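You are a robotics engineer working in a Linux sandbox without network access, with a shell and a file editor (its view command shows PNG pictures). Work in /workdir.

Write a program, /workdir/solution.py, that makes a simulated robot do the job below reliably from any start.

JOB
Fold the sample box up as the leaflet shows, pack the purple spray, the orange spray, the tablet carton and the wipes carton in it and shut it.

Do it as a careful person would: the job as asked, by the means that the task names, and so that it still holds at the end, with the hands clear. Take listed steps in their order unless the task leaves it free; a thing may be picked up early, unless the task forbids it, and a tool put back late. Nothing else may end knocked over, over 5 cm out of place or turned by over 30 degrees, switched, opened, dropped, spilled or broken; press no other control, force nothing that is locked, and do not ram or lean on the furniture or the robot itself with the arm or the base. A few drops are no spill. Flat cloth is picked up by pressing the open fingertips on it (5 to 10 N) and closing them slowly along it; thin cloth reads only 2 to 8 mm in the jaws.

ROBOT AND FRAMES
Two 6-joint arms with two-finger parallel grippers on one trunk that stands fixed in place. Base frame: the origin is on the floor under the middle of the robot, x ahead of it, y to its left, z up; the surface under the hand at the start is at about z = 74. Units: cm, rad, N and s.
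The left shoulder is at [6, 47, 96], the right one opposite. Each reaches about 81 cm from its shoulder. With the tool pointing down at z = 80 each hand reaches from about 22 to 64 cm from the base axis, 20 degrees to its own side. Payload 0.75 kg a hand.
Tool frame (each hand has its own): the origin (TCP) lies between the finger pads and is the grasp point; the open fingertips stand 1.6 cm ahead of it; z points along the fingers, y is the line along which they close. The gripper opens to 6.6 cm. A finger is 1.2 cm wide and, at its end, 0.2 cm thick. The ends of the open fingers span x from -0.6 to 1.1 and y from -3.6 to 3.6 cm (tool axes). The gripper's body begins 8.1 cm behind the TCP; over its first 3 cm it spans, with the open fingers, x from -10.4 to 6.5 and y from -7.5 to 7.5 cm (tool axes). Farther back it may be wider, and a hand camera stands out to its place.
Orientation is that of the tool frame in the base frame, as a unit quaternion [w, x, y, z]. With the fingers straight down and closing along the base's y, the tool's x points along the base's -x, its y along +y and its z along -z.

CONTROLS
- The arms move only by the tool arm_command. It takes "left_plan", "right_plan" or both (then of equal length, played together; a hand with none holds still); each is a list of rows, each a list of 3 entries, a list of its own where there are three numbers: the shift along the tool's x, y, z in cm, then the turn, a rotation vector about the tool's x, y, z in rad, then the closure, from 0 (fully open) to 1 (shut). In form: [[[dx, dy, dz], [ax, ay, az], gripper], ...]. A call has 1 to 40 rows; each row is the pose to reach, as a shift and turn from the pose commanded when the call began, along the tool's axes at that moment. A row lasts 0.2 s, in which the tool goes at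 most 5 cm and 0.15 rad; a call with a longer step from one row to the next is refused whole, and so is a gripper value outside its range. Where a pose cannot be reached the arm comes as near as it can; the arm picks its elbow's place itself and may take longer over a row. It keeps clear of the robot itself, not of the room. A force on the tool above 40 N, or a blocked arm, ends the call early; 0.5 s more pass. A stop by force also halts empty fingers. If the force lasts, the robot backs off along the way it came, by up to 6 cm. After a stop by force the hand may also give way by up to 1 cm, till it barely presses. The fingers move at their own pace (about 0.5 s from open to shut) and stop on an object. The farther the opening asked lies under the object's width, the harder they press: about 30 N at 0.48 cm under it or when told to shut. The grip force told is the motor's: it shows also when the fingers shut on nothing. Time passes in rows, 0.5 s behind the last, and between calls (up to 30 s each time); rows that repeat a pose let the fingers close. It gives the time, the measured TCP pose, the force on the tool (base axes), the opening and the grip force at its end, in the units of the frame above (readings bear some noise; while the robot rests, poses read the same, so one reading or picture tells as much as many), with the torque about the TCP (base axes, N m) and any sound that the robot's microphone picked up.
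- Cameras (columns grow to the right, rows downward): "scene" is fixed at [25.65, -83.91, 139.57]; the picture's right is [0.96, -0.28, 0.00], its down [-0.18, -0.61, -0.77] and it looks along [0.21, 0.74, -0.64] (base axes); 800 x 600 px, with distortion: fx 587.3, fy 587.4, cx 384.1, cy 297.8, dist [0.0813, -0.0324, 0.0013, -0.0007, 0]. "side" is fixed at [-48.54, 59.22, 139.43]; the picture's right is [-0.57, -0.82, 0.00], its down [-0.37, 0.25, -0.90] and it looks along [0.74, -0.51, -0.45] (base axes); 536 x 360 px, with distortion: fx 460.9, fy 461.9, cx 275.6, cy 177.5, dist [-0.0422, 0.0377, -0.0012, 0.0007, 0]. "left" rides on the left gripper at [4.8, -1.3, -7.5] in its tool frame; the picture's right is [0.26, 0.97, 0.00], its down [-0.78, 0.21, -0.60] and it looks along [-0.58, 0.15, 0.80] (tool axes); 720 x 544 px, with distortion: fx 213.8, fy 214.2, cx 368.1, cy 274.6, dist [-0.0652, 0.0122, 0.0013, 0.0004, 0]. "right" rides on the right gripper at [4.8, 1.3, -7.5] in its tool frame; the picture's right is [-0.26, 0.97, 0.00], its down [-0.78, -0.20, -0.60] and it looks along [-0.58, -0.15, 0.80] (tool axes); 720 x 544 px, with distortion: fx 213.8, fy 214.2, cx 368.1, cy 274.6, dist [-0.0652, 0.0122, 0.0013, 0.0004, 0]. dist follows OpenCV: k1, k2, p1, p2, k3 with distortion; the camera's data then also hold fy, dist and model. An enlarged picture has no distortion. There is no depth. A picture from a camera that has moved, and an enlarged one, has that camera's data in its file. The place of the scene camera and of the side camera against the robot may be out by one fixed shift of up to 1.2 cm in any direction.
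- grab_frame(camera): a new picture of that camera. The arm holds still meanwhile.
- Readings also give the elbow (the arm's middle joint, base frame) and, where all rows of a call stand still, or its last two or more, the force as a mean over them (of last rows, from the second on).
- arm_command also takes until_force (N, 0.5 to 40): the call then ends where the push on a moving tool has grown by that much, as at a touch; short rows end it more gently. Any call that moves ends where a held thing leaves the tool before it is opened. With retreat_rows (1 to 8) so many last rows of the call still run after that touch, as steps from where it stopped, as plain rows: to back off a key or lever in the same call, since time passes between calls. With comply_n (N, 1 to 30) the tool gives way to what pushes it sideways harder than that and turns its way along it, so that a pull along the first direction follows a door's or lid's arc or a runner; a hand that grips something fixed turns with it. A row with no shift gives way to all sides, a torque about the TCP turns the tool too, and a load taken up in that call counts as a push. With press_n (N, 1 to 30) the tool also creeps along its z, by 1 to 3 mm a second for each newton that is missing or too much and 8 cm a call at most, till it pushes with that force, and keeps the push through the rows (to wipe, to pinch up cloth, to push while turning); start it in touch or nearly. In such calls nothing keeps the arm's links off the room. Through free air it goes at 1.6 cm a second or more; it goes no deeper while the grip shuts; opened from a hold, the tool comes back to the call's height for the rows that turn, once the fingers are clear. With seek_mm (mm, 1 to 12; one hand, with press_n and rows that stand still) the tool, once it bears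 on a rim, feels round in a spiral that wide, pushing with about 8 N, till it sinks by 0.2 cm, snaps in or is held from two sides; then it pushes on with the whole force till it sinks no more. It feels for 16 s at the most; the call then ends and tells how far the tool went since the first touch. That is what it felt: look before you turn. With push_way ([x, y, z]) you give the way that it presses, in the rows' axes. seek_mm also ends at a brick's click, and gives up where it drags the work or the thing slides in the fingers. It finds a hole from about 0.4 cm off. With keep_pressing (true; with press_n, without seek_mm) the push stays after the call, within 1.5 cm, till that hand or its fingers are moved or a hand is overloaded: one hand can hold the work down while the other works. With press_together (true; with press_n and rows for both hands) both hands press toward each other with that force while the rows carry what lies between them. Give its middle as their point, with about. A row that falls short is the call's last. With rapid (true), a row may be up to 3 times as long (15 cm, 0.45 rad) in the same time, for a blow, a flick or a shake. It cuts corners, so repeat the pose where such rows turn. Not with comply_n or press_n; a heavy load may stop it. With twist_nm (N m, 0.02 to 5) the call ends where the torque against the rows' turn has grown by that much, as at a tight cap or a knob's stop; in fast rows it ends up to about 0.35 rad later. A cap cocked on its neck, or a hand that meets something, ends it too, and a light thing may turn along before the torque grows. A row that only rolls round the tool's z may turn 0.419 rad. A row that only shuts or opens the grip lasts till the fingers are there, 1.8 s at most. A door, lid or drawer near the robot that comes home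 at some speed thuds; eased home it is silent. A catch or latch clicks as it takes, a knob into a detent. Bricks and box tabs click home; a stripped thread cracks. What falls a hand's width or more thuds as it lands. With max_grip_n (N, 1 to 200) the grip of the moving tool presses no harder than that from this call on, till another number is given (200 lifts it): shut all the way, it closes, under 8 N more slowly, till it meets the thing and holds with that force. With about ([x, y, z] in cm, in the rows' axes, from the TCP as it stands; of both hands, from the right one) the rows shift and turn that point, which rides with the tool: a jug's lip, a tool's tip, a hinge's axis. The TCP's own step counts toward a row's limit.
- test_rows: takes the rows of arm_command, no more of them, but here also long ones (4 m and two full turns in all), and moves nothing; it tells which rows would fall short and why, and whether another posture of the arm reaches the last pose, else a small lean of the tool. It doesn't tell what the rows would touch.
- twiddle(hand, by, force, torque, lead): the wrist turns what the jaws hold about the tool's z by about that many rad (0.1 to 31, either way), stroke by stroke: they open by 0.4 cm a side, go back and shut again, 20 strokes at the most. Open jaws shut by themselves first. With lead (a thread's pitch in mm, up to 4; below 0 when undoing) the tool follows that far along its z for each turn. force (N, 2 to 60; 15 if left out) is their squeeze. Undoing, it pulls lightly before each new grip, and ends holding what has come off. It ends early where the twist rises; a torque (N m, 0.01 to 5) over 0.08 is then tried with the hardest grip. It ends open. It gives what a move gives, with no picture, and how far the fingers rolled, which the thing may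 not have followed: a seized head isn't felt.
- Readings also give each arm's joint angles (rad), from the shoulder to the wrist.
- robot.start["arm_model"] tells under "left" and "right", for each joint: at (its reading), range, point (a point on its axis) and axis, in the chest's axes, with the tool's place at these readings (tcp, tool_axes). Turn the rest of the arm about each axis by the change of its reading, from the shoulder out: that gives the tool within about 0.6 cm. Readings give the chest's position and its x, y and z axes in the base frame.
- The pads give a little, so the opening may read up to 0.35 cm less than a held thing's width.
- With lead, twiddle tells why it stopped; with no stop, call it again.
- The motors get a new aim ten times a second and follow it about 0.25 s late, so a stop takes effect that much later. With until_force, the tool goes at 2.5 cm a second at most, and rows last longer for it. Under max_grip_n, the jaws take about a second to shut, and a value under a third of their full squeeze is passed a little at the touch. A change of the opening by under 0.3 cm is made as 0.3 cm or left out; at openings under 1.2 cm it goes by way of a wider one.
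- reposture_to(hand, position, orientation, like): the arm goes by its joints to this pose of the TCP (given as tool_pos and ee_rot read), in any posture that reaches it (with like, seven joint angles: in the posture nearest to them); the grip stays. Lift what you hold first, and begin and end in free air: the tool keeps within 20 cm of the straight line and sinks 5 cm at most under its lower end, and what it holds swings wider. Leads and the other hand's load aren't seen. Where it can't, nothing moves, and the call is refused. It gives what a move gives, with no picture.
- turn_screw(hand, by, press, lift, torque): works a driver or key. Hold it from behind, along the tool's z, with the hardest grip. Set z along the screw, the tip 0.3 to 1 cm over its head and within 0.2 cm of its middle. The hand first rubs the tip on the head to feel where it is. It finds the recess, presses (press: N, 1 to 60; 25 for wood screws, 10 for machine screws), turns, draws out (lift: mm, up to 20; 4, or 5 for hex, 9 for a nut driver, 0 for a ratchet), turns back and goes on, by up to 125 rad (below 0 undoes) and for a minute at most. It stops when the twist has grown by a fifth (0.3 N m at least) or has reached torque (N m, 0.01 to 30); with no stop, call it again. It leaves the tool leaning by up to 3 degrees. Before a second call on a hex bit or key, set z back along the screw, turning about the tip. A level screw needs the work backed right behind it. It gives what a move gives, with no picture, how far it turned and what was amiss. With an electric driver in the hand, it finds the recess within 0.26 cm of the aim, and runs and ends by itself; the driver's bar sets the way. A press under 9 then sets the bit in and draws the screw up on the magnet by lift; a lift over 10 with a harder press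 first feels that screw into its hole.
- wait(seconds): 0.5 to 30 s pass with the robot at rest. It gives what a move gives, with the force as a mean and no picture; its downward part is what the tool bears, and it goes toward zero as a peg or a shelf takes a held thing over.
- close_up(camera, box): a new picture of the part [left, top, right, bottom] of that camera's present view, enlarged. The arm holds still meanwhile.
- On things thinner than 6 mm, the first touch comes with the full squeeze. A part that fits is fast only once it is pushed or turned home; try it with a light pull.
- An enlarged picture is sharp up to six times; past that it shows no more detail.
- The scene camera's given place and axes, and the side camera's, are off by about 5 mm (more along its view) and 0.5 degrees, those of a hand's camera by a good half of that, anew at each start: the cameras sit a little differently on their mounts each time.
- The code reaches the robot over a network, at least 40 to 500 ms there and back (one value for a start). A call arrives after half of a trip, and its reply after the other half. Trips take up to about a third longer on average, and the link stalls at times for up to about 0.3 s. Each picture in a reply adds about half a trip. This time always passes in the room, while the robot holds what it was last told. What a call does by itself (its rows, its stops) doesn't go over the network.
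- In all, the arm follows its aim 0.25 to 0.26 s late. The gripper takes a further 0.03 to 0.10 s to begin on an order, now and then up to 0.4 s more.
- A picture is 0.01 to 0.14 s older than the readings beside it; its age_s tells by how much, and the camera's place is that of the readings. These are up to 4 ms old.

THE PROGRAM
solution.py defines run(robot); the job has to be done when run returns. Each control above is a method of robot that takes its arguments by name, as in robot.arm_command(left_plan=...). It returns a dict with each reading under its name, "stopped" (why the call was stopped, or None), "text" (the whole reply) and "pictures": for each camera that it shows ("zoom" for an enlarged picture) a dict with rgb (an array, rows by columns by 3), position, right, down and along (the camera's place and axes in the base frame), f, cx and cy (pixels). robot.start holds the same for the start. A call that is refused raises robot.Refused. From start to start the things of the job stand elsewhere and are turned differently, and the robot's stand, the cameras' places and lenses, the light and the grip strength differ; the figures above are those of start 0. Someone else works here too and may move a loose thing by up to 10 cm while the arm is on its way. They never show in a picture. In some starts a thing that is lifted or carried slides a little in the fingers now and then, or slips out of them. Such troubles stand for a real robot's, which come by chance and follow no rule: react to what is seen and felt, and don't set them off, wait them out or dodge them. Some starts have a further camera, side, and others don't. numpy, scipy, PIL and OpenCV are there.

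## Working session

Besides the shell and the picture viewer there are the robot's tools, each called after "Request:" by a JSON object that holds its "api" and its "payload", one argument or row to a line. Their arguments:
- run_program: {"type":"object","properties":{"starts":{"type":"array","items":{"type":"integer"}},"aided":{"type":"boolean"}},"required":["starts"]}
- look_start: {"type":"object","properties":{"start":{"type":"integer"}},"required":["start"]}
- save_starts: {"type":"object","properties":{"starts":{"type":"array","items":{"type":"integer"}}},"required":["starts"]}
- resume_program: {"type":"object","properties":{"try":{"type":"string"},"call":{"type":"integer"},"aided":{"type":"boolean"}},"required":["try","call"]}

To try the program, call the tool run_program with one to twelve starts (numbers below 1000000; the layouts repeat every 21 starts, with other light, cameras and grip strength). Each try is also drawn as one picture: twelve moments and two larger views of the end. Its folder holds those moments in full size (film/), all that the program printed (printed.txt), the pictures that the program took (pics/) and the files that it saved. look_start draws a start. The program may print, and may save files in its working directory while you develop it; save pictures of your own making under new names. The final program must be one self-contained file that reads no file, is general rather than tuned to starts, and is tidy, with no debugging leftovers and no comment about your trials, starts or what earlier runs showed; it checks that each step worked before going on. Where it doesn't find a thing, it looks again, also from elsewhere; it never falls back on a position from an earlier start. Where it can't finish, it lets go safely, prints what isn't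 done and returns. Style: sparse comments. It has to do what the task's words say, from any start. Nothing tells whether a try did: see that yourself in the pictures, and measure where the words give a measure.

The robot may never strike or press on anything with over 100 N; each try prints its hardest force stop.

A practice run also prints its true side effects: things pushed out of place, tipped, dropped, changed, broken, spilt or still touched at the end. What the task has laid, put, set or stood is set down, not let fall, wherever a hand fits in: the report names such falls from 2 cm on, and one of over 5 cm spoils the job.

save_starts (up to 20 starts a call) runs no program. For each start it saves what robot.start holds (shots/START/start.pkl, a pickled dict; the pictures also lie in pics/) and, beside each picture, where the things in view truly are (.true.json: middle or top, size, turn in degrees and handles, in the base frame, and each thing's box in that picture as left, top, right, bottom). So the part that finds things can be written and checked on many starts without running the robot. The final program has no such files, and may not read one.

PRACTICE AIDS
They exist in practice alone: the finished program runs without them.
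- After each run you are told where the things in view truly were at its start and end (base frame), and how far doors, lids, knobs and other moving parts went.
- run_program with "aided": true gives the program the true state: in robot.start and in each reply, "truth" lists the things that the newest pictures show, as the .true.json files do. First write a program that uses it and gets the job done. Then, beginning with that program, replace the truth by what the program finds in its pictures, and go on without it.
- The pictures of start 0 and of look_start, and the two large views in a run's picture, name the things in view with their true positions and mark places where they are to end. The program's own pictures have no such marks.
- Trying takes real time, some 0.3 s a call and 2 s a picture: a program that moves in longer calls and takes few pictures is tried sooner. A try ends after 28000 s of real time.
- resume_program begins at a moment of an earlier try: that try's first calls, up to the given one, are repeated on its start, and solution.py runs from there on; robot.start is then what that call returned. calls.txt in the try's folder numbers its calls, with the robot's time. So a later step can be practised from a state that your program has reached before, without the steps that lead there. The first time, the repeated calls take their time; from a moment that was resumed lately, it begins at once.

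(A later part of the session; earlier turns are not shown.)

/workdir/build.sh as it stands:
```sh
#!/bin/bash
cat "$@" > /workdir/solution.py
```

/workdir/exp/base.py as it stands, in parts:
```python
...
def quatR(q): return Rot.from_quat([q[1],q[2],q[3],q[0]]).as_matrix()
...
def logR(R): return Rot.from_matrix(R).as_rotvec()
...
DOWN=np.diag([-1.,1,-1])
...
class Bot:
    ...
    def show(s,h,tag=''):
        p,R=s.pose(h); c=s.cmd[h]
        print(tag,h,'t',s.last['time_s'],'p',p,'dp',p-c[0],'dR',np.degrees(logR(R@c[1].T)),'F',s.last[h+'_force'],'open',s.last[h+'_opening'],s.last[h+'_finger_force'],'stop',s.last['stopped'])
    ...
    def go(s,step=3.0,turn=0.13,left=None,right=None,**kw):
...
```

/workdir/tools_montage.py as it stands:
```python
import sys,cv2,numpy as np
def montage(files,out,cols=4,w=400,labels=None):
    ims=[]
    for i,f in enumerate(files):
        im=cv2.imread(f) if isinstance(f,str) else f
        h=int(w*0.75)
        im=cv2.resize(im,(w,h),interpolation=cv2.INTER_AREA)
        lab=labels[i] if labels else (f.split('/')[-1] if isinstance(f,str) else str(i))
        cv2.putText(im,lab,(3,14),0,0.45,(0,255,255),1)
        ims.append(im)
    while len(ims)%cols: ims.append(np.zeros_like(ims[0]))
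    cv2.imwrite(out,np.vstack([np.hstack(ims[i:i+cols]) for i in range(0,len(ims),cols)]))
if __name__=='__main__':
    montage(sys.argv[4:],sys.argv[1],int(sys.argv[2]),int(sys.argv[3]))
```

Request:
{"api": "run_program", "payload": {
  "starts": [0],
  "aided": true
}}

```text
start 0: the program ran to its end; ended at 40 s after 30 calls; force stops 0; side effects: none; picture: runs/003_start0/film.png
truly, at the start (base frame, cm): sample box middle [43.4, -14.5, 74.1], turned 165.0 degrees; purple spray middle [31.5, 19.7, 76.1], turned -25.0 degrees; sample box inside top [43.3, -14.6, 74.3], turned 165.0 degrees; orange spray middle [37.3, 17.0, 76.1], turned -25.0 degrees; tablet carton middle [66.2, 16.3, 75.1], turned 137.0 degrees; wipes carton middle [54.1, 18.5, 75.0], turned 91.0 degrees; sample box right side middle [31.7, -11.3, 74.1], turned to 0.0 degrees (shut 90.0, open 0.0); sample box right back ear middle [29.0, -21.4, 74.1], turned to 0.0 degrees (shut 90.0, open 0.0); sample box right front ear middle [34.6, -0.9, 74.1], turned to -0.0 degrees (shut 90.0, open 0.0); sample box back wall middle [40.6, -24.7, 74.1], turned to -0.0 degrees (shut 90.0, open 0.0); bottle rest middle [34.3, 18.3, 74.6], turned -25.0 degrees; sample box front wall middle [46.2, -4.3, 74.1], turned to -0.0 degrees (shut 90.0, open 0.0); sample box wall top middle [46.9, -1.6, 74.1], turned to -0.0 degrees (shut 90.0, open 0.0); sample box right lid wing middle [27.2, -31.7, 74.1], turned to 0.0 degrees (shut 90.0, open 0.0); sample box inner wall middle [47.6, 1.0, 74.1], turned to 0.0 degrees (shut 90.0, open 0.0); sample box lid middle [37.9, -34.4, 74.1], turned to 0.0 degrees (shut 90.0, open 0.0)
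truly, at the end (base frame, cm): sample box middle [43.4, -14.4, 74.1], turned 165.0 degrees; purple spray middle [31.5, 19.7, 76.1], turned -25.0 degrees; sample box inside top [43.4, -14.5, 74.3], turned 165.0 degrees; orange spray middle [37.3, 17.0, 76.1], turned -25.0 degrees; tablet carton middle [66.2, 16.3, 75.1], turned 137.0 degrees; wipes carton middle [54.1, 18.5, 75.0], turned 91.0 degrees; sample box back wall middle [40.7, -24.6, 74.1], turned to 0.0 degrees (shut 90.0, open 0.0); sample box front wall middle [46.2, -4.1, 74.2], turned to 0.0 degrees (shut 90.0, open 0.0); sample box right side middle [31.8, -11.2, 74.2], turned to 0.0 degrees (shut 90.0, open 0.0); sample box left side middle [55.1, -17.5, 74.2], turned to 0.0 degrees (shut 90.0, open 0.0); sample box wall top middle [46.9, -1.5, 74.2], turned to -0.0 degrees (shut 90.0, open 0.0); sample box right back ear middle [29.1, -21.4, 74.2], turned to 0.0 degrees (shut 90.0, open 0.0); sample box right front ear middle [34.6, -0.8, 74.2], turned to 0.0 degrees (shut 90.0, open 0.0); sample box left back ear middle [52.3, -27.7, 74.2], turned to 0.0 degrees (shut 90.0, open 0.0); sample box inner wall middle [47.6, 1.1, 74.2], turned to -0.0 degrees (shut 90.0, open 0.0); sample box left front ear middle [57.9, -7.1, 74.2], turned to 0.0 degrees (shut 90.0, open 0.0)
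truly, parts that move: sample box right side turns from 90 (shut) to 0 (open) degrees: 0 at the start, 0 to 0 on the way, 0 at the end; sample box right back ear turns from 90 (shut) to 0 (open) degrees: 0 at the start, 0 to 0 on the way, 0 at the end; sample box right front ear turns from 90 (shut) to 0 (open) degrees: -0 at the start, -0 to -0 on the way, 0 at the end; sample box back wall turns from 90 (shut) to 0 (open) degrees: -0 at the start, -0 to -0 on the way, 0 at the end; sample box front wall turns from 90 (shut) to 0 (open) degrees: -0 at the start, -0 to -0 on the way, 0 at the end; sample box wall top turns from 90 (shut) to 0 (open) degrees: -0 at the start, -0 to -0 on the way, -0 at the end; sample box right lid wing turns from 90 (shut) to 0 (open) degrees: 0 at the start, 0 to 0 on the way, 0 at the end; sample box inner wall turns from 90 (shut) to 0 (open) degrees: 0 at the start, 0 to 0 on the way, -0 at the end
[]
 right t 4.3 p [ 43.01 -14.76  86.55] dp [-0.39 -0.26  0.45] dR [-0.49  0.64  0.64] F [-11.9, -10.0, 2.7] open 6.6 0.2 stop None
taken ['stopped', 'text', 'taken', 'truth', 'pictures']
 right t 7.5 p [ 43.36 -14.5   94.27] dp [-0.04  0.    0.17] dR [-0.33 -0.19  0.2 ] F [-21.3, -13.9, -3.7] open 6.6 0.1 stop None
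 right t 10.7 p [ 38.11 -33.52  88.65] dp [-0.11  0.3  -0.45] dR [-0.25  1.74 -0.01] F [15.2, 4.3, -3.0] open 6.6 0.1 stop None
 right t 14.2 p [ 43.02 -14.86  86.4 ] dp [-0.38 -0.36  0.3 ] dR [-0.31  0.74 -0.48] F [-12.2, -10.1, 0.9] open 6.6 0.1 stop None
 right t 19.4 p [ 43.21 -14.63  86.36] dp [-0.19 -0.13  0.26] dR [-0.14  0.55  0.48] F [-8.1, -7.6, 1.7] open 6.6 0.0 stop None
 right t 22.8 p [ 43.55 -14.46  78.85] dp [0.15 0.04 0.75] dR [ 0.1  -0.13 -0.29] F [3.0, 2.0, 5.2] open 0.0 23.7 stop None
3 right t 24.6 p [ 43.47 -14.49  77.83] dp [0.07 0.01 0.73] dR [ 0.1  -0.13 -0.17] F [1.9, 0.7, 4.8] open 0.0 23.4 stop None
2.5 right t 25.8 p [ 43.46 -14.47  77.32] dp [0.06 0.03 0.72] dR [ 0.21 -0.14 -0.17] F [2.8, 2.9, 5.1] open 0.0 23.6 stop None
2 right t 27.0 p [ 43.37 -14.55  76.63] dp [-0.03 -0.05  0.53] dR [-0.1   0.13 -0.17] F [-4.2, -3.8, 5.2] open 0.0 23.4 stop None
1.5 right t 28.2 p [ 43.42 -14.48  76.24] dp [0.02 0.02 0.64] dR [ 0.1  -0.13 -0.17] F [0.5, 0.6, 4.5] open 0.0 22.9 stop None
1 right t 29.4 p [ 43.39 -14.49  76.01] dp [-0.01  0.01  0.91] dR [-0.    0.   -0.17] F [-2.4, -2.4, 8.4] open 0.0 24.3 stop None
0.5 right t 30.6 p [ 43.48 -14.44  76.  ] dp [0.08 0.06 1.4 ] dR [ 0.2  -0.26 -0.06] F [-8.1, -6.8, 16.2] open 0.0 23.9 stop None
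0 right t 31.8 p [ 43.6  -14.33  76.  ] dp [0.2  0.17 1.9 ] dR [ 0.62 -0.54 -0.06] F [-9.6, -9.6, 22.8] open 0.0 23.4 stop None
-0.5 right t 33.2 p [ 43.71 -14.21  75.99] dp [0.31 0.29 2.39] dR [ 0.8  -0.92  0.05] F [-11.0, -10.7, 26.3] open 0.0 23.4 stop None
-1 right t 34.3 p [ 43.89 -14.03  75.97] dp [0.49 0.47 2.87] dR [ 1.21 -1.32  0.05] F [-16.8, -14.6, 31.8] open 0.0 23.2 stop None
0 right t 35.5 p [ 43.9  -14.02  75.98] dp [0.5  0.48 1.88] dR [ 1.21 -1.32  0.05] F [-0.8, -1.4, 17.8] open 0.0 23.3 stop None
1 right t 36.8 p [ 43.82 -14.1   76.01] dp [0.42 0.4  0.91] dR [ 0.9  -1.04  0.05] F [4.5, 3.1, 5.3] open 0.0 23.5 stop None
2 right t 38.0 p [ 43.48 -14.42  76.  ] dp [ 0.08  0.08 -0.1 ] dR [ 0.21 -0.14 -0.06] F [11.0, 8.6, 0.4] open 0.0 24.1 stop None
3 right t 39.2 p [ 43.06 -14.75  76.  ] dp [-0.34 -0.25 -1.1 ] dR [-0.92  0.93  0.05] F [9.3, 7.0, -6.7] open 0.0 23.3 stop None
```

```bash
cd /workdir; d=$(ls -d runs/* | tail -1); ls $d $d/pics; cat $d/printed.txt; cat $d/calls.txt | cut -c1-200 | head
```

```text
runs/003_start0:
calls.txt
film
film.png
log.pkl
pics
printed.txt
solution.py

runs/003_start0/pics:
000_left.json
000_left.png
000_right.json
000_right.png
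000_scene.json
000_scene.png
000_side.json
000_side.png
003_right.json
003_right.png
004_zoom.json
004_zoom.png
007_right.json
007_right.png
010_right.json
010_right.png
012_right.json
012_right.png
013_zoom.json
013_zoom.png
016_right.json
016_right.png
017_zoom.json
017_zoom.png
019_right.json
019_right.png
036_right.json
036_right.png
time_s: 1.8
left_tool_pos: [30.15, 34.81, 104.94]
left_ee_rot: [-0.009, 0.001, 1.0, 0.004]
left_force: [12.9, -6.2, 6.5]
left_ft_torque: [0.17, 0.3, 0.04]
left_opening: 6.6
left_finger_force: 0.1
left_joint angles: [0.468, -0.278, 0.0, 1.901, 0.0, 1.539, 0.464]
left_elbow: [3.81, 48.12, 126.49]
right_tool_pos: [32.74, -13.52, 102.47]
right_ee_rot: [-0.004, -0.001, 1.0, -0.004]
right_force: [1.4, 0.9, 1.0]
right_ft_torque: [0.05, 0.05, 0.03]
right_opening: 6.6
right_finger_force: 0.2
right_joint angles: [0.897, 0.246, 0.0, 1.365, 0.0, 1.543, 0.895]
right_elbow: [14.2, -36.81, 123.61]
left joints allow a turn about the tool's z of: [3.491, -2.443]
chest position: [-0.01, 0.03, 96.01]
chest axes: [[1.0, 0.0, 0.0], [0.0, 1.0, 0.0], [0.0, 0.0, 1.0]]
['stopped', 'text', 'time_s', 'left_tool_pos', 'left_ee_rot', 'left_force', 'left_ft_torque', 'left_opening', 'left_finger_force', 'left_joint angles', 'left_elbow', 'right_tool_pos', 'right_ee_rot', 'right_force', 'right_ft_torque', 'right_opening', 'right_finger_force', 'right_joint angles', 'right_elbow', "left joints allow a turn about the tool's z of", 'chest position', 'chest axes', 'truth', 'pictures'] []
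 right t 4.3 p [ 43.01 -14.76  86.55] dp [-0.39 -0.26  0.45] dR [-0.49  0.64  0.64] F [-11.9, -10.0, 2.7] open 6.6 0.2 stop None
taken ['stopped', 'text', 'taken', 'truth', 'pictures']
 right t 7.5 p [ 43.36 -14.5   94.27] dp [-0.04  0.    0.17] dR [-0.33 -0.19  0.2 ] F [-21.3, -13.9, -3.7] open 6.6 0.1 stop None
 right t 10.7 p [ 38.11 -33.52  88.65] dp [-0.11  0.3  -0.45] dR [-0.25  1.74 -0.01] F [15.2, 4.3, -3.0] open 6.6 0.1 stop None
 right t 14.2 p [ 43.02 -14.86  86.4 ] dp [-0.38 -0.36  0.3 ] dR [-0.31  0.74 -0.48] F [-12.2, -10.1, 0.9] open 6.6 0.1 stop None
 right t 19.4 p [ 43.21 -14.63  86.36] dp [-0.19 -0.13  0.26] dR [-0.14  0.55  0.48] F [-8.1, -7.6, 1.7] open 6.6 0.0 stop None
 right t 22.8 p [ 43.55 -14.46  78.85] dp [0.15 0.04 0.75] dR [ 0.1  -0.13 -0.29] F [3.0, 2.0, 5.2] open 0.0 23.7 stop None
3 right t 24.6 p [ 43.47 -14.49  77.83] dp [0.07 0.01 0.73] dR [ 0.1  -0.13 -0.17] F [1.9, 0.7, 4.8] open 0.0 23.4 stop None
2.5 right t 25.8 p [ 43.46 -14.47  77.32] dp [0.06 0.03 0.72] dR [ 0.21 -0.14 -0.17] F [2.8, 2.9, 5.1] open 0.0 23.6 stop None
2 right t 27.0 p [ 43.37 -14.55  76.63] dp [-0.03 -0.05  0.53] dR [-0.1   0.13 -0.17] F [-4.2, -3.8, 5.2] open 0.0 23.4 stop None
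1.5 right t 28.2 p [ 43.42 -14.48  76.24] dp [0.02 0.02 0.64] dR [ 0.1  -0.13 -0.17] F [0.5, 0.6, 4.5] open 0.0 22.9 stop None
1 right t 29.4 p [ 43.39 -14.49  76.01] dp [-0.01  0.01  0.91] dR [-0.    0.   -0.17] F [-2.4, -2.4, 8.4] open 0.0 24.3 stop None
0.5 right t 30.6 p [ 43.48 -14.44  76.  ] dp [0.08 0.06 1.4 ] dR [ 0.2  -0.26 -0.06] F [-8.1, -6.8, 16.2] open 0.0 23.9 stop None
0 right t 31.8 p [ 43.6  -14.33  76.  ] dp [0.2  0.17 1.9 ] dR [ 0.62 -0.54 -0.06] F [-9.6, -9.6, 22.8] open 0.0 23.4 stop None
-0.5 right t 33.2 p [ 43.71 -14.21  75.99] dp [0.31 0.29 2.39] dR [ 0.8  -0.92  0.05] F [-11.0, -10.7, 26.3] open 0.0 23.4 stop None
-1 right t 34.3 p [ 43.89 -14.03  75.97] dp [0.49 0.47 2.87] dR [ 1.21 -1.32  0.05] F [-16.8, -14.6, 31.8] open 0.0 23.2 stop None
0 right t 35.5 p [ 43.9  -14.02  75.98] dp [0.5  0.48 1.88] dR [ 1.21 -1.32  0.05] F [-0.8, -1.4, 17.8] open 0.0 23.3 stop None
1 right t 36.8 p [ 43.82 -14.1   76.01] dp [0.42 0.4  0.91] dR [ 0.9  -1.04  0.05] F [4.5, 3.1, 5.3] open 0.0 23.5 stop None
2 right t 38.0 p [ 43.48 -14.42  76.  ] dp [ 0.08  0.08 -0.1 ] dR [ 0.21 -0.14 -0.06] F [11.0, 8.6, 0.4] open 0.0 24.1 stop None
3 right t 39.2 p [ 43.06 -14.75  76.  ] dp [-0.34 -0.25 -1.1 ] dR [-0.92  0.93  0.05] F [9.3, 7.0, -6.7] open 0.0 23.3 stop None
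1 1.8 s arm_command
2 4.3 s arm_command
3 4.7 s grab_frame
4 5.5 s close_up
5 7.5 s arm_command
6 8.0 s grab_frame
7 10.7 s arm_command
8 11.2 s grab_frame
9 14.2 s arm_command
10 14.7 s grab_frame
```

```bash
cd /workdir; d=runs/003_start0/pics; python3 tools_montage.py tmp/m.png 3 640 $d/003_right.png $d/007_right.png $d/010_right.png $d/004_zoom.png $d/013_zoom.png $d/017_zoom.png $d/019_right.png $d/036_right.png $d/012_right.png
```

```text
(no output)
```

View /workdir/tmp/m.png

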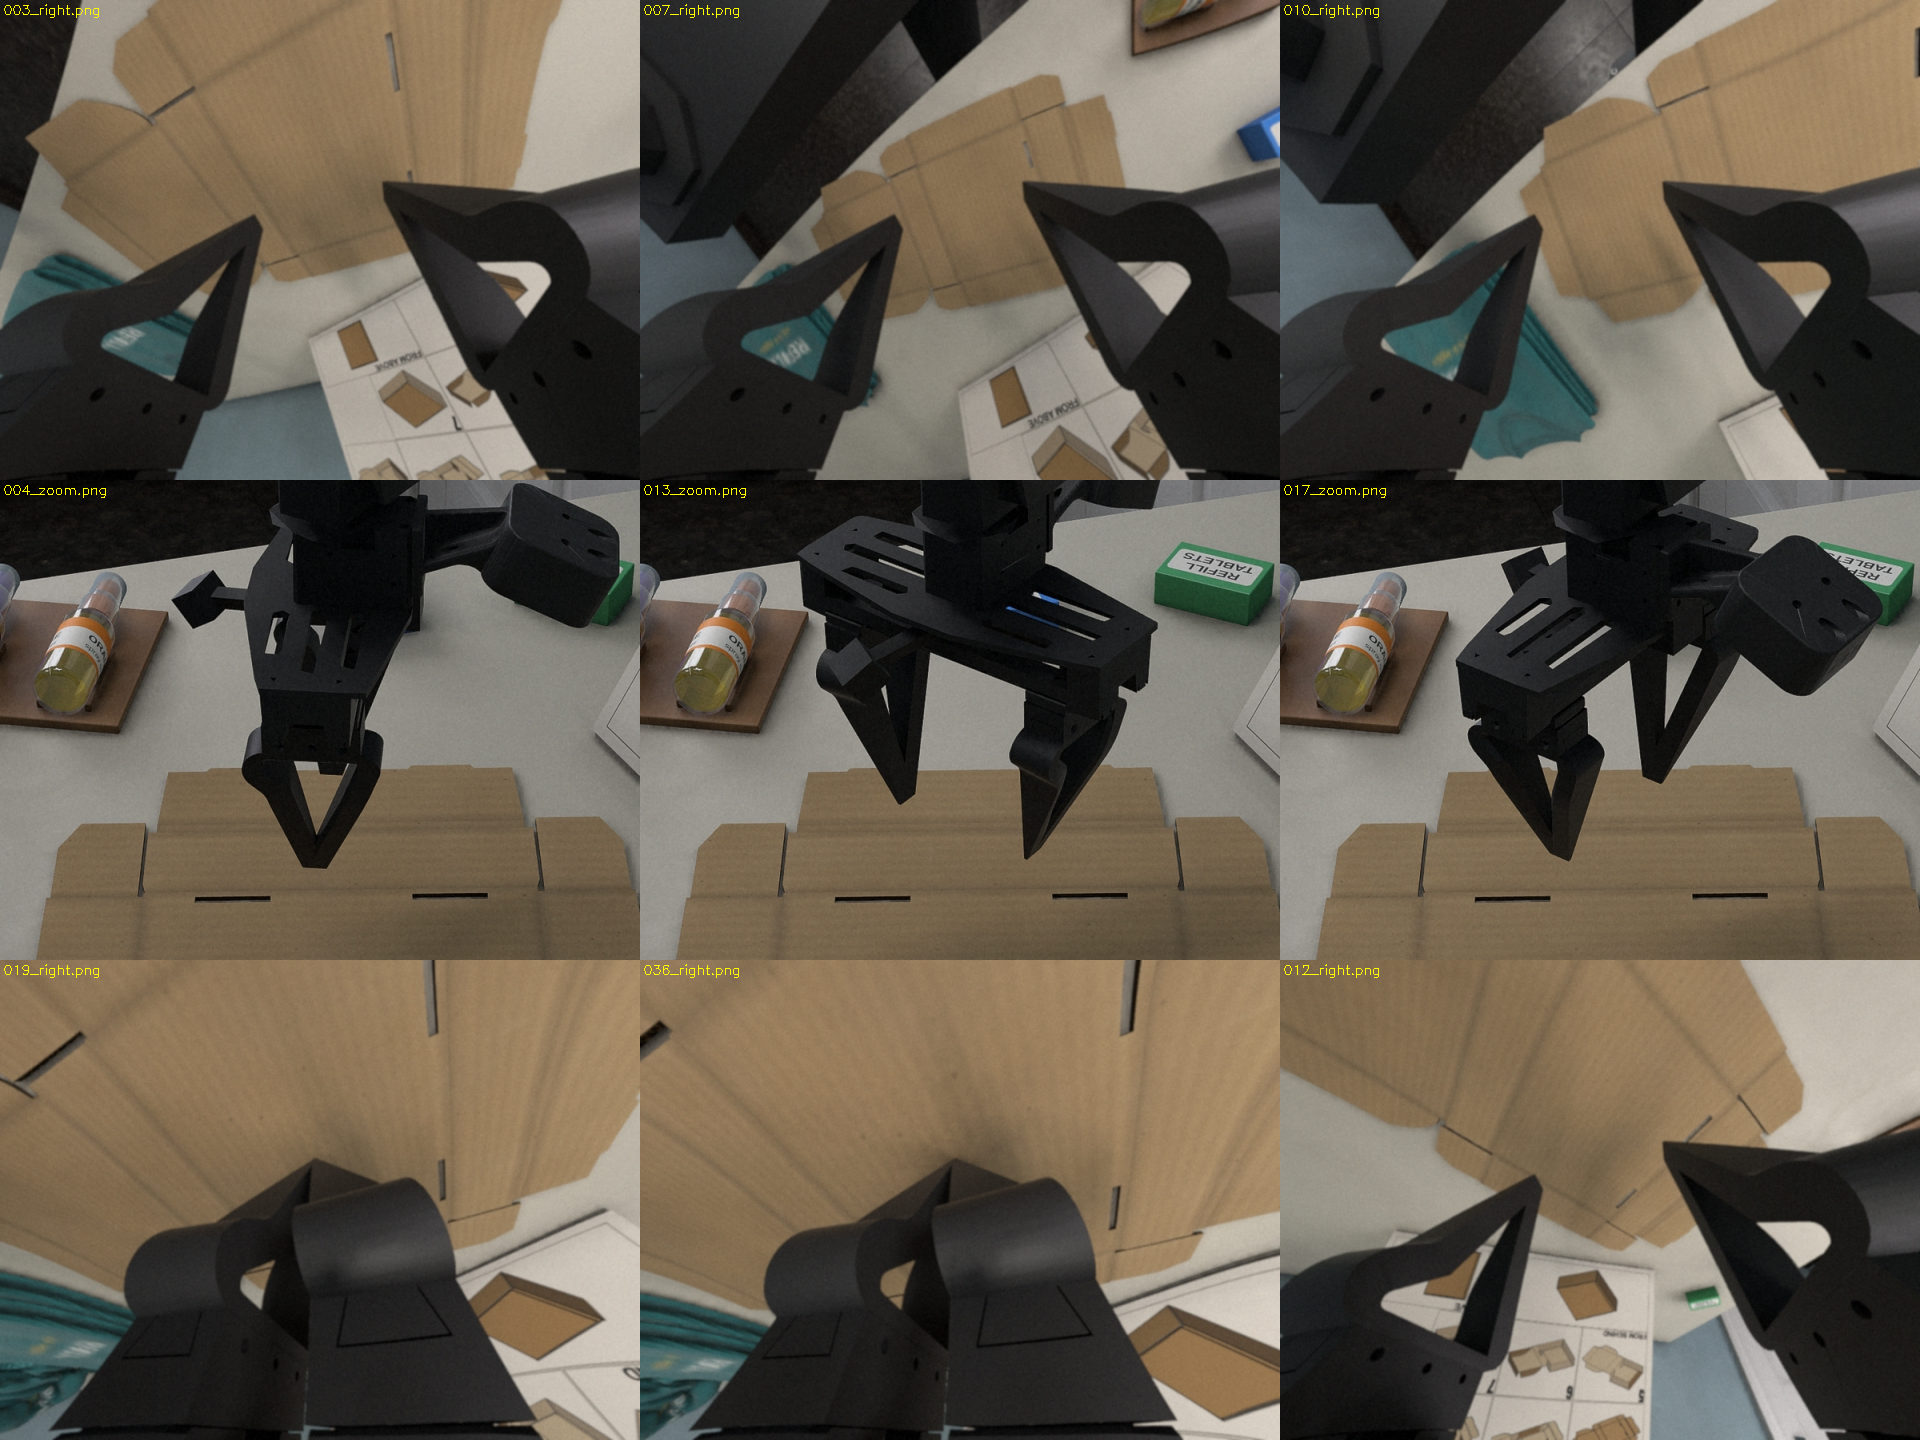

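```bash
cd /workdir; cat > tmp/rect.py <<'E'
import cv2,json,numpy as np,sys
def load(p):
    c=json.load(open(p+'.json')); c['rgb']=cv2.imread(p+'.png')[...,::-1]; return c
def proj(c,P):
    v=P-np.array(c['position']); z=v@np.array(c['along']); x=v@np.array(c['right'])/z; y=v@np.array(c['down'])/z
    if 'dist' in c:
        k1,k2,p1,p2,k3=c['dist']; r=x*x+y*y; s=1+k1*r+k2*r*r+k3*r**3
        x,y=x*s+2*p1*x*y+p2*(r+2*x*x),y*s+p1*(r+2*y*y)+2*p2*x*y
    return np.stack([c['cx']+c['f']*x,c['cy']+c.get('fy',c['f'])*y],-1)
if __name__=='__main__':
    c=load('runs/002_start0/pics/007_zoom')
    a=np.radians(-15);R=np.array([[np.cos(a),-np.sin(a),0],[np.sin(a),np.cos(a),0],[0,0,1]]);C=np.array([43.4,-14.5,74.3])
    s=30
    Y,X=np.meshgrid(np.arange(21*s,-35*s,-1)/s,np.arange(17*s,-17*s,-1)/s)
    P=np.stack([X,Y,0*X],-1)@R.T+C
    uv=proj(c,P).astype(np.float32)
    im=cv2.remap(np.ascontiguousarray(c['rgb'][...,::-1]),uv[...,0],uv[...,1],cv2.INTER_CUBIC)
    im=cv2.convertScaleAbs(im,alpha=1.8)
    for y in range(20,-35,-2):
        cv2.line(im,((21-y)*s,0),((21-y)*s,8),(0,0,255)); cv2.putText(im,str(y),((21-y)*s-8,22),0,.4,(0,0,255))
    for x in range(16,-17,-2):
        cv2.line(im,(0,(17-x)*s),(8,(17-x)*s),(0,0,255)); cv2.putText(im,str(x),(10,(17-x)*s+4),0,.4,(0,0,255))
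    cv2.imwrite('tmp/m.png',im)
E
python3 tmp/rect.py
```

```text
(no output)
```

View /workdir/tmp/m.png

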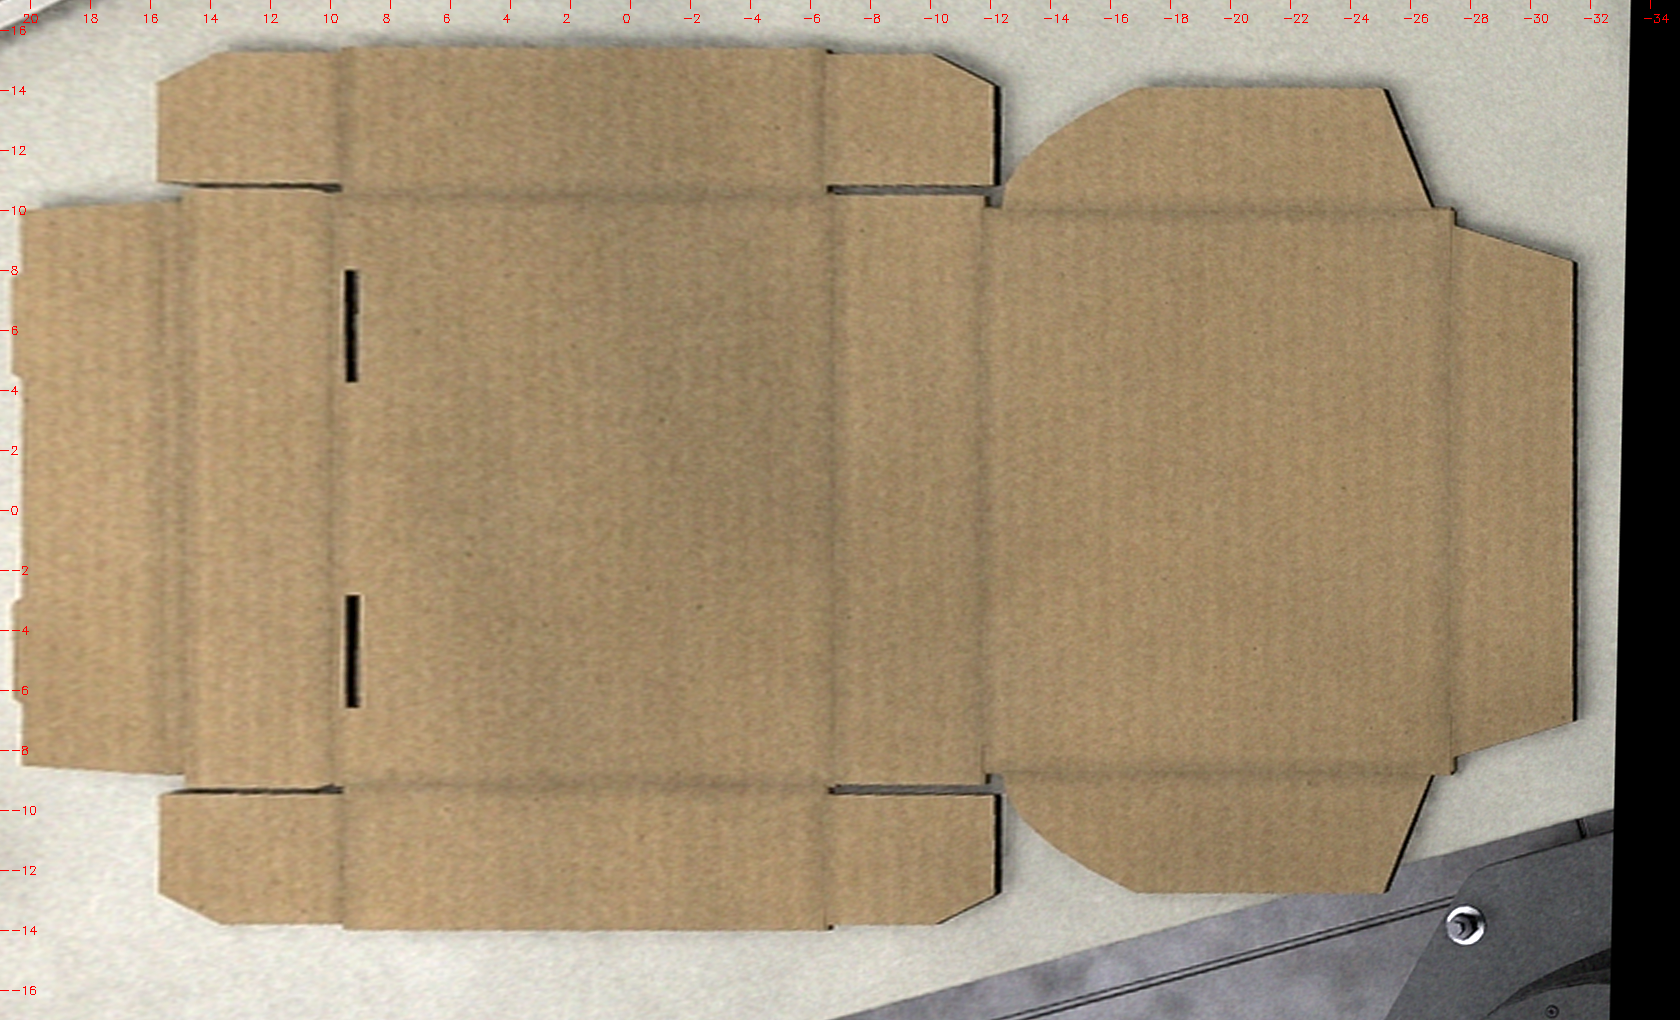

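```bash
cd /workdir; cat > exp/kin.py <<'E'
def Ry_(a): c,s=np.cos(a),np.sin(a); return np.array([[c,0,s],[0,1,0],[-s,0,c]])
def Rz_(a): c,s=np.cos(a),np.sin(a); return np.array([[c,-s,0],[s,c,0],[0,0,1]])
class Kin:
    UP,OFF,FORE,HAND=np.hypot(30,6),np.arctan2(6,30),30.0,20.0
    def __init__(s,hand):
        s.side=1 if hand=='left' else -1
        s.base=np.array([6,47.*s.side,96]); s.sg=np.array([-s.side,1,1,-s.side,1,-s.side])
        s.lo=np.array([-3.054,-1.815,.035,-3.054,-1.832,-3.054]); s.hi=np.array([3.054,1.221,3.106,3.054,2.199,3.054])
    def chain(s,q):
        a=q*s.sg; R1=Rz_(a[0]); el=s.base+R1@Ry_(a[1]+s.OFF)@[0,0,s.UP]; R3=R1@Ry_(a[1]+a[2]); w=el+R3@[0,0,s.FORE]
        R4=R3@Rz_(a[3]); R5=R4@Ry_(a[4]); R=R5@Rz_(a[5]); p=w+R[:,2]*s.HAND
        ax=np.array([R1[:,2],R1[:,1],R1[:,1],R3[:,2],R4[:,1],R[:,2]])*s.sg[:,None]
        return p,R,ax,np.array([s.base,s.base,el,w,w,w])
    def fk(s,q): return s.chain(q)[:2]
    def jac(s,q):
        p,R,ax,pt=s.chain(q); return np.vstack([np.cross(ax,p-pt).T,ax.T])
    def ik(s,p,R,near=None):
        w=p-R[:,2]*s.HAND-s.base; d=np.linalg.norm(w)
        c=(d*d-s.UP**2-s.FORE**2)/(2*s.UP*s.FORE)
        if abs(c)>1: return None
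        bend=np.arccos(c); a0=np.arctan2(w[1],w[0])
        up=np.arctan2(np.hypot(w[0],w[1]),w[2])-np.arctan2(s.FORE*np.sin(bend),s.UP+s.FORE*c)
        a1=up-s.OFF; a2=bend+s.OFF
        M=(Rz_(a0)@Ry_(a1+a2)).T@R
        a4=np.arccos(np.clip(M[2,2],-1,1)); a3=np.arctan2(M[1,2],M[0,2]); a5=np.arctan2(M[2,1],-M[2,0])
        q=np.array([a0,a1,a2,a3,a4,a5])*s.sg
        if near is not None:
            q2=np.array([a0,a1,a2,a3-np.pi*np.sign(a3),-a4,a5-np.pi*np.sign(a5)])*s.sg
            if np.abs(q2-near).sum()<np.abs(q-near).sum(): q=q2
        return q
def joints(rep,h): return np.delete(np.array(rep[h+'_joint angles']),2)
E
cat > tmp/fit1.py <<'E'
exec(open('exp/base.py').read()); exec(open('exp/kin.py').read())
np.set_printoptions(precision=3)
L=pickle.load(open('runs/003_start0/log.pkl','rb'))
for cmd,rep in L:
    for h in ['right'] if rep is not L[0][1] else ['left','right']:
        k=Kin(h); q=joints(rep,h); p,R=k.fk(q)
        qc=k.ik(cmd[h][0],cmd[h][1])
        J=k.jac(q); tau=J[:3].T@rep[h+'_force']/100+J[3:].T@rep[h+'_ft_torque']
        print((p-rep[h+'_tool_pos']).round(2),np.degrees(logR(R.T@quatR(rep[h+'_ee_rot']))).round(1),'dq',(q-qc)*1000,'tau',tau)
E
python3 tmp/fit1.py
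```

```text
[ 0.02 -0.03 -0.01] [ 0.1 -0.  -0.1] dq [  4.352  21.978 -17.569   0.     15.998   0.352] tau [-0.117 -0.138 -4.662 -0.071 -2.49   0.04 ]
[-0.    0.01 -0.04] [-0.1  0.  -0. ] dq [  0.288   9.298 -11.991   0.     15.101  -1.712] tau [-0.198 -0.335 -0.64  -0.037 -0.321 -0.031]
[-0.01  0.03 -0.09] [ 0.1 -0.1  0. ] dq [  0.587 -10.22    5.469   3.     19.158 -12.212] tau [ 0.21   0.599  4.553 -0.053  3.557 -0.068]
[ 0.02  0.02 -0.02] [ 0.  -0.1  0.1] dq [ 2.675  1.775 -9.165 -5.016  8.275  1.174] tau [ 1.63   1.946  5.458 -0.389  4.306  0.016]
[-0.01  0.01 -0.04] [-0.2 -0.1  0.2] dq [  7.09   28.041 -16.618   3.874  20.127   6.103] tau [-0.68   0.261 -4.268  0.38  -2.714  0.049]
[ 0.02  0.03 -0.05] [-0.1 -0.1  0.1] dq [-1.413 -9.22   7.469  3.    17.158  3.986] tau [0.114 1.517 5.143 0.153 3.599 0.07 ]
[ 0.02  0.01 -0.06] [-0.  -0.   0.1] dq [ -1.413  -3.22   -1.531   5.     14.158 -13.811] tau [-0.156  0.492  3.252 -0.205  2.477 -0.048]
[-0.02 -0.02 -0.07] [-0.1 -0.1 -0. ] dq [-1.413 -9.785 -7.68   0.    16.872  3.788] tau [-0.285 -2.78  -2.189 -0.04  -0.297  0.06 ]
[ 0.02 -0.03 -0.07] [-0.1 -0.  -0. ] dq [ -1.413 -12.032  -2.533   0.     12.973   1.788] tau [-0.415 -2.244 -1.413 -0.08   0.102  0.06 ]
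[-0.01  0.05 -0.03] [-0.1  0.   0.1] dq [  0.587 -12.878  -2.025   0.     11.311   1.788] tau [ 0.154 -2.823 -2.289  0.06  -0.347  0.02 ]
[ 0.02  0.08 -0.04] [0.1 0.1 0.1] dq [ 0.587 -8.869 -2.228  0.    12.504  1.788] tau [-0.095 -1.031  1.269  0.008  1.581  0.04 ]
[ 0.03  0.06 -0.04] [-0.  -0.   0.1] dq [  0.587 -11.003  -2.141   0.     10.551   1.788] tau [ 0.022 -1.925 -0.932  0.046  0.304  0.04 ]
[ 0.06  0.07 -0.01] [0.1 0.1 0.1] dq [  0.587 -17.278  -1.765   0.     16.45    1.788] tau [-0.187 -3.061 -0.359  0.07   1.104  0.07 ]
[ 0.04  0.09 -0.  ] [0.1 0.  0.1] dq [  0.587 -27.691  -1.099   0.     21.198  -0.212] tau [ 0.133 -5.254  0.663  0.107  2.779 -0.039]
[ 0.    0.04 -0.1 ] [-0.1  0.   0.1] dq [  0.587 -36.242  -0.144   0.     23.793  -0.212] tau [-0.419 -7.924  0.171 -0.083  3.368 -0.048]
[-0.    0.01 -0.09] [-0.1 -0.  -0. ] dq [  0.587 -46.928   1.102   0.     26.233  -0.212] tau [-0.366 -9.281  0.004 -0.037  3.745 -0.057]
[ 0.01  0.   -0.04] [-0.1 -0.   0.1] dq [  0.587 -56.747  -0.363   0.     27.517  -1.212] tau [  0.046 -10.766   1.109   0.104   5.002  -0.035]
[0.05 0.04 0.  ] [-0.   0.1  0.1] dq [  0.587 -35.242  -5.144   0.      8.793  -1.212] tau [-0.217 -8.869 -4.118 -0.032 -0.028 -0.047]
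[-0.02  0.03 -0.08] [ 0.1 -0.1 -0. ] dq [  0.587 -14.278  -4.765   2.     -5.55   -1.212] tau [-0.25  -4.298 -3.903 -0.111 -1.663 -0.06 ]
[-0.04  0.04 -0.08] [-0.1 -0.1  0.1] dq [ 0.587  5.131 -3.228  2.    -4.496 -1.212] tau [-0.388 -3.469 -5.789 -0.061 -3.26   0.019]
[-0.01  0.03 -0.07] [ 0.1 -0.2 -0. ] dq [ 0.587 24.968 -2.533  2.     0.973 -1.212] tau [-0.418  0.503 -3.201 -0.11  -2.812  0.009]
```

```bash
cd /workdir; cat > exp/e2.py <<'E'
def quat(R):
    x,y,z,w=Rot.from_matrix(R).as_quat(); return [w,x,y,z]
def run(robot):
    b=Bot(robot); rng=np.random.default_rng(0); K={h:Kin(h) for h in b.cmd}
    Q={}
    for h,p in (('left',[35,32,100]),('right',[35,-32,100])):
        b.last=robot.reposture_to(hand=h,position=p,orientation=quat(DOWN)); b.cmd[h]=[np.array(p,float),DOWN,0.]
        b.show(h); Q[h]=K[h].ik(*b.cmd[h][:2])
    out=[]
    for i in range(60):
        way={}
        for h in Q:
            while True:
                amp=0.35 if i%4==0 else (0.1 if i%4==1 else 0.03)
                q=Q[h]+rng.uniform(-1,1,6)*amp*np.array([.5,1,1,1.3,1.3,1.5]); p,R=K[h].fk(q)
                if 86<p[2]<106 and 22<p[0]<52 and 12<p[1]*K[h].side<42 and R[2,2]<-.55 and q[2]>.5 and .4<q[4]<2 and abs(q[3])<1.3: break
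            n=7 if i%4==0 else 3
            way[h]=[K[h].fk(Q[h]+(q-Q[h])*k/n) for k in range(1,n+1)]; Q[h]=q
        b.go(step=4.9,turn=.148,**way)
        out.append({h:(Q[h].copy(),joints(b.last,h),b.last[h+'_force'],b.last[h+'_ft_torque']) for h in Q})
        if i%10==9:
            b.last=robot.wait(seconds=3); print([((joints(b.last,h)-out[-1][h][1])*1000).round() for h in Q])
    pickle.dump(out,open('id.pkl','wb'))
E
./build.sh exp/base.py exp/kin.py exp/e2.py
```

```text
(no output)
```

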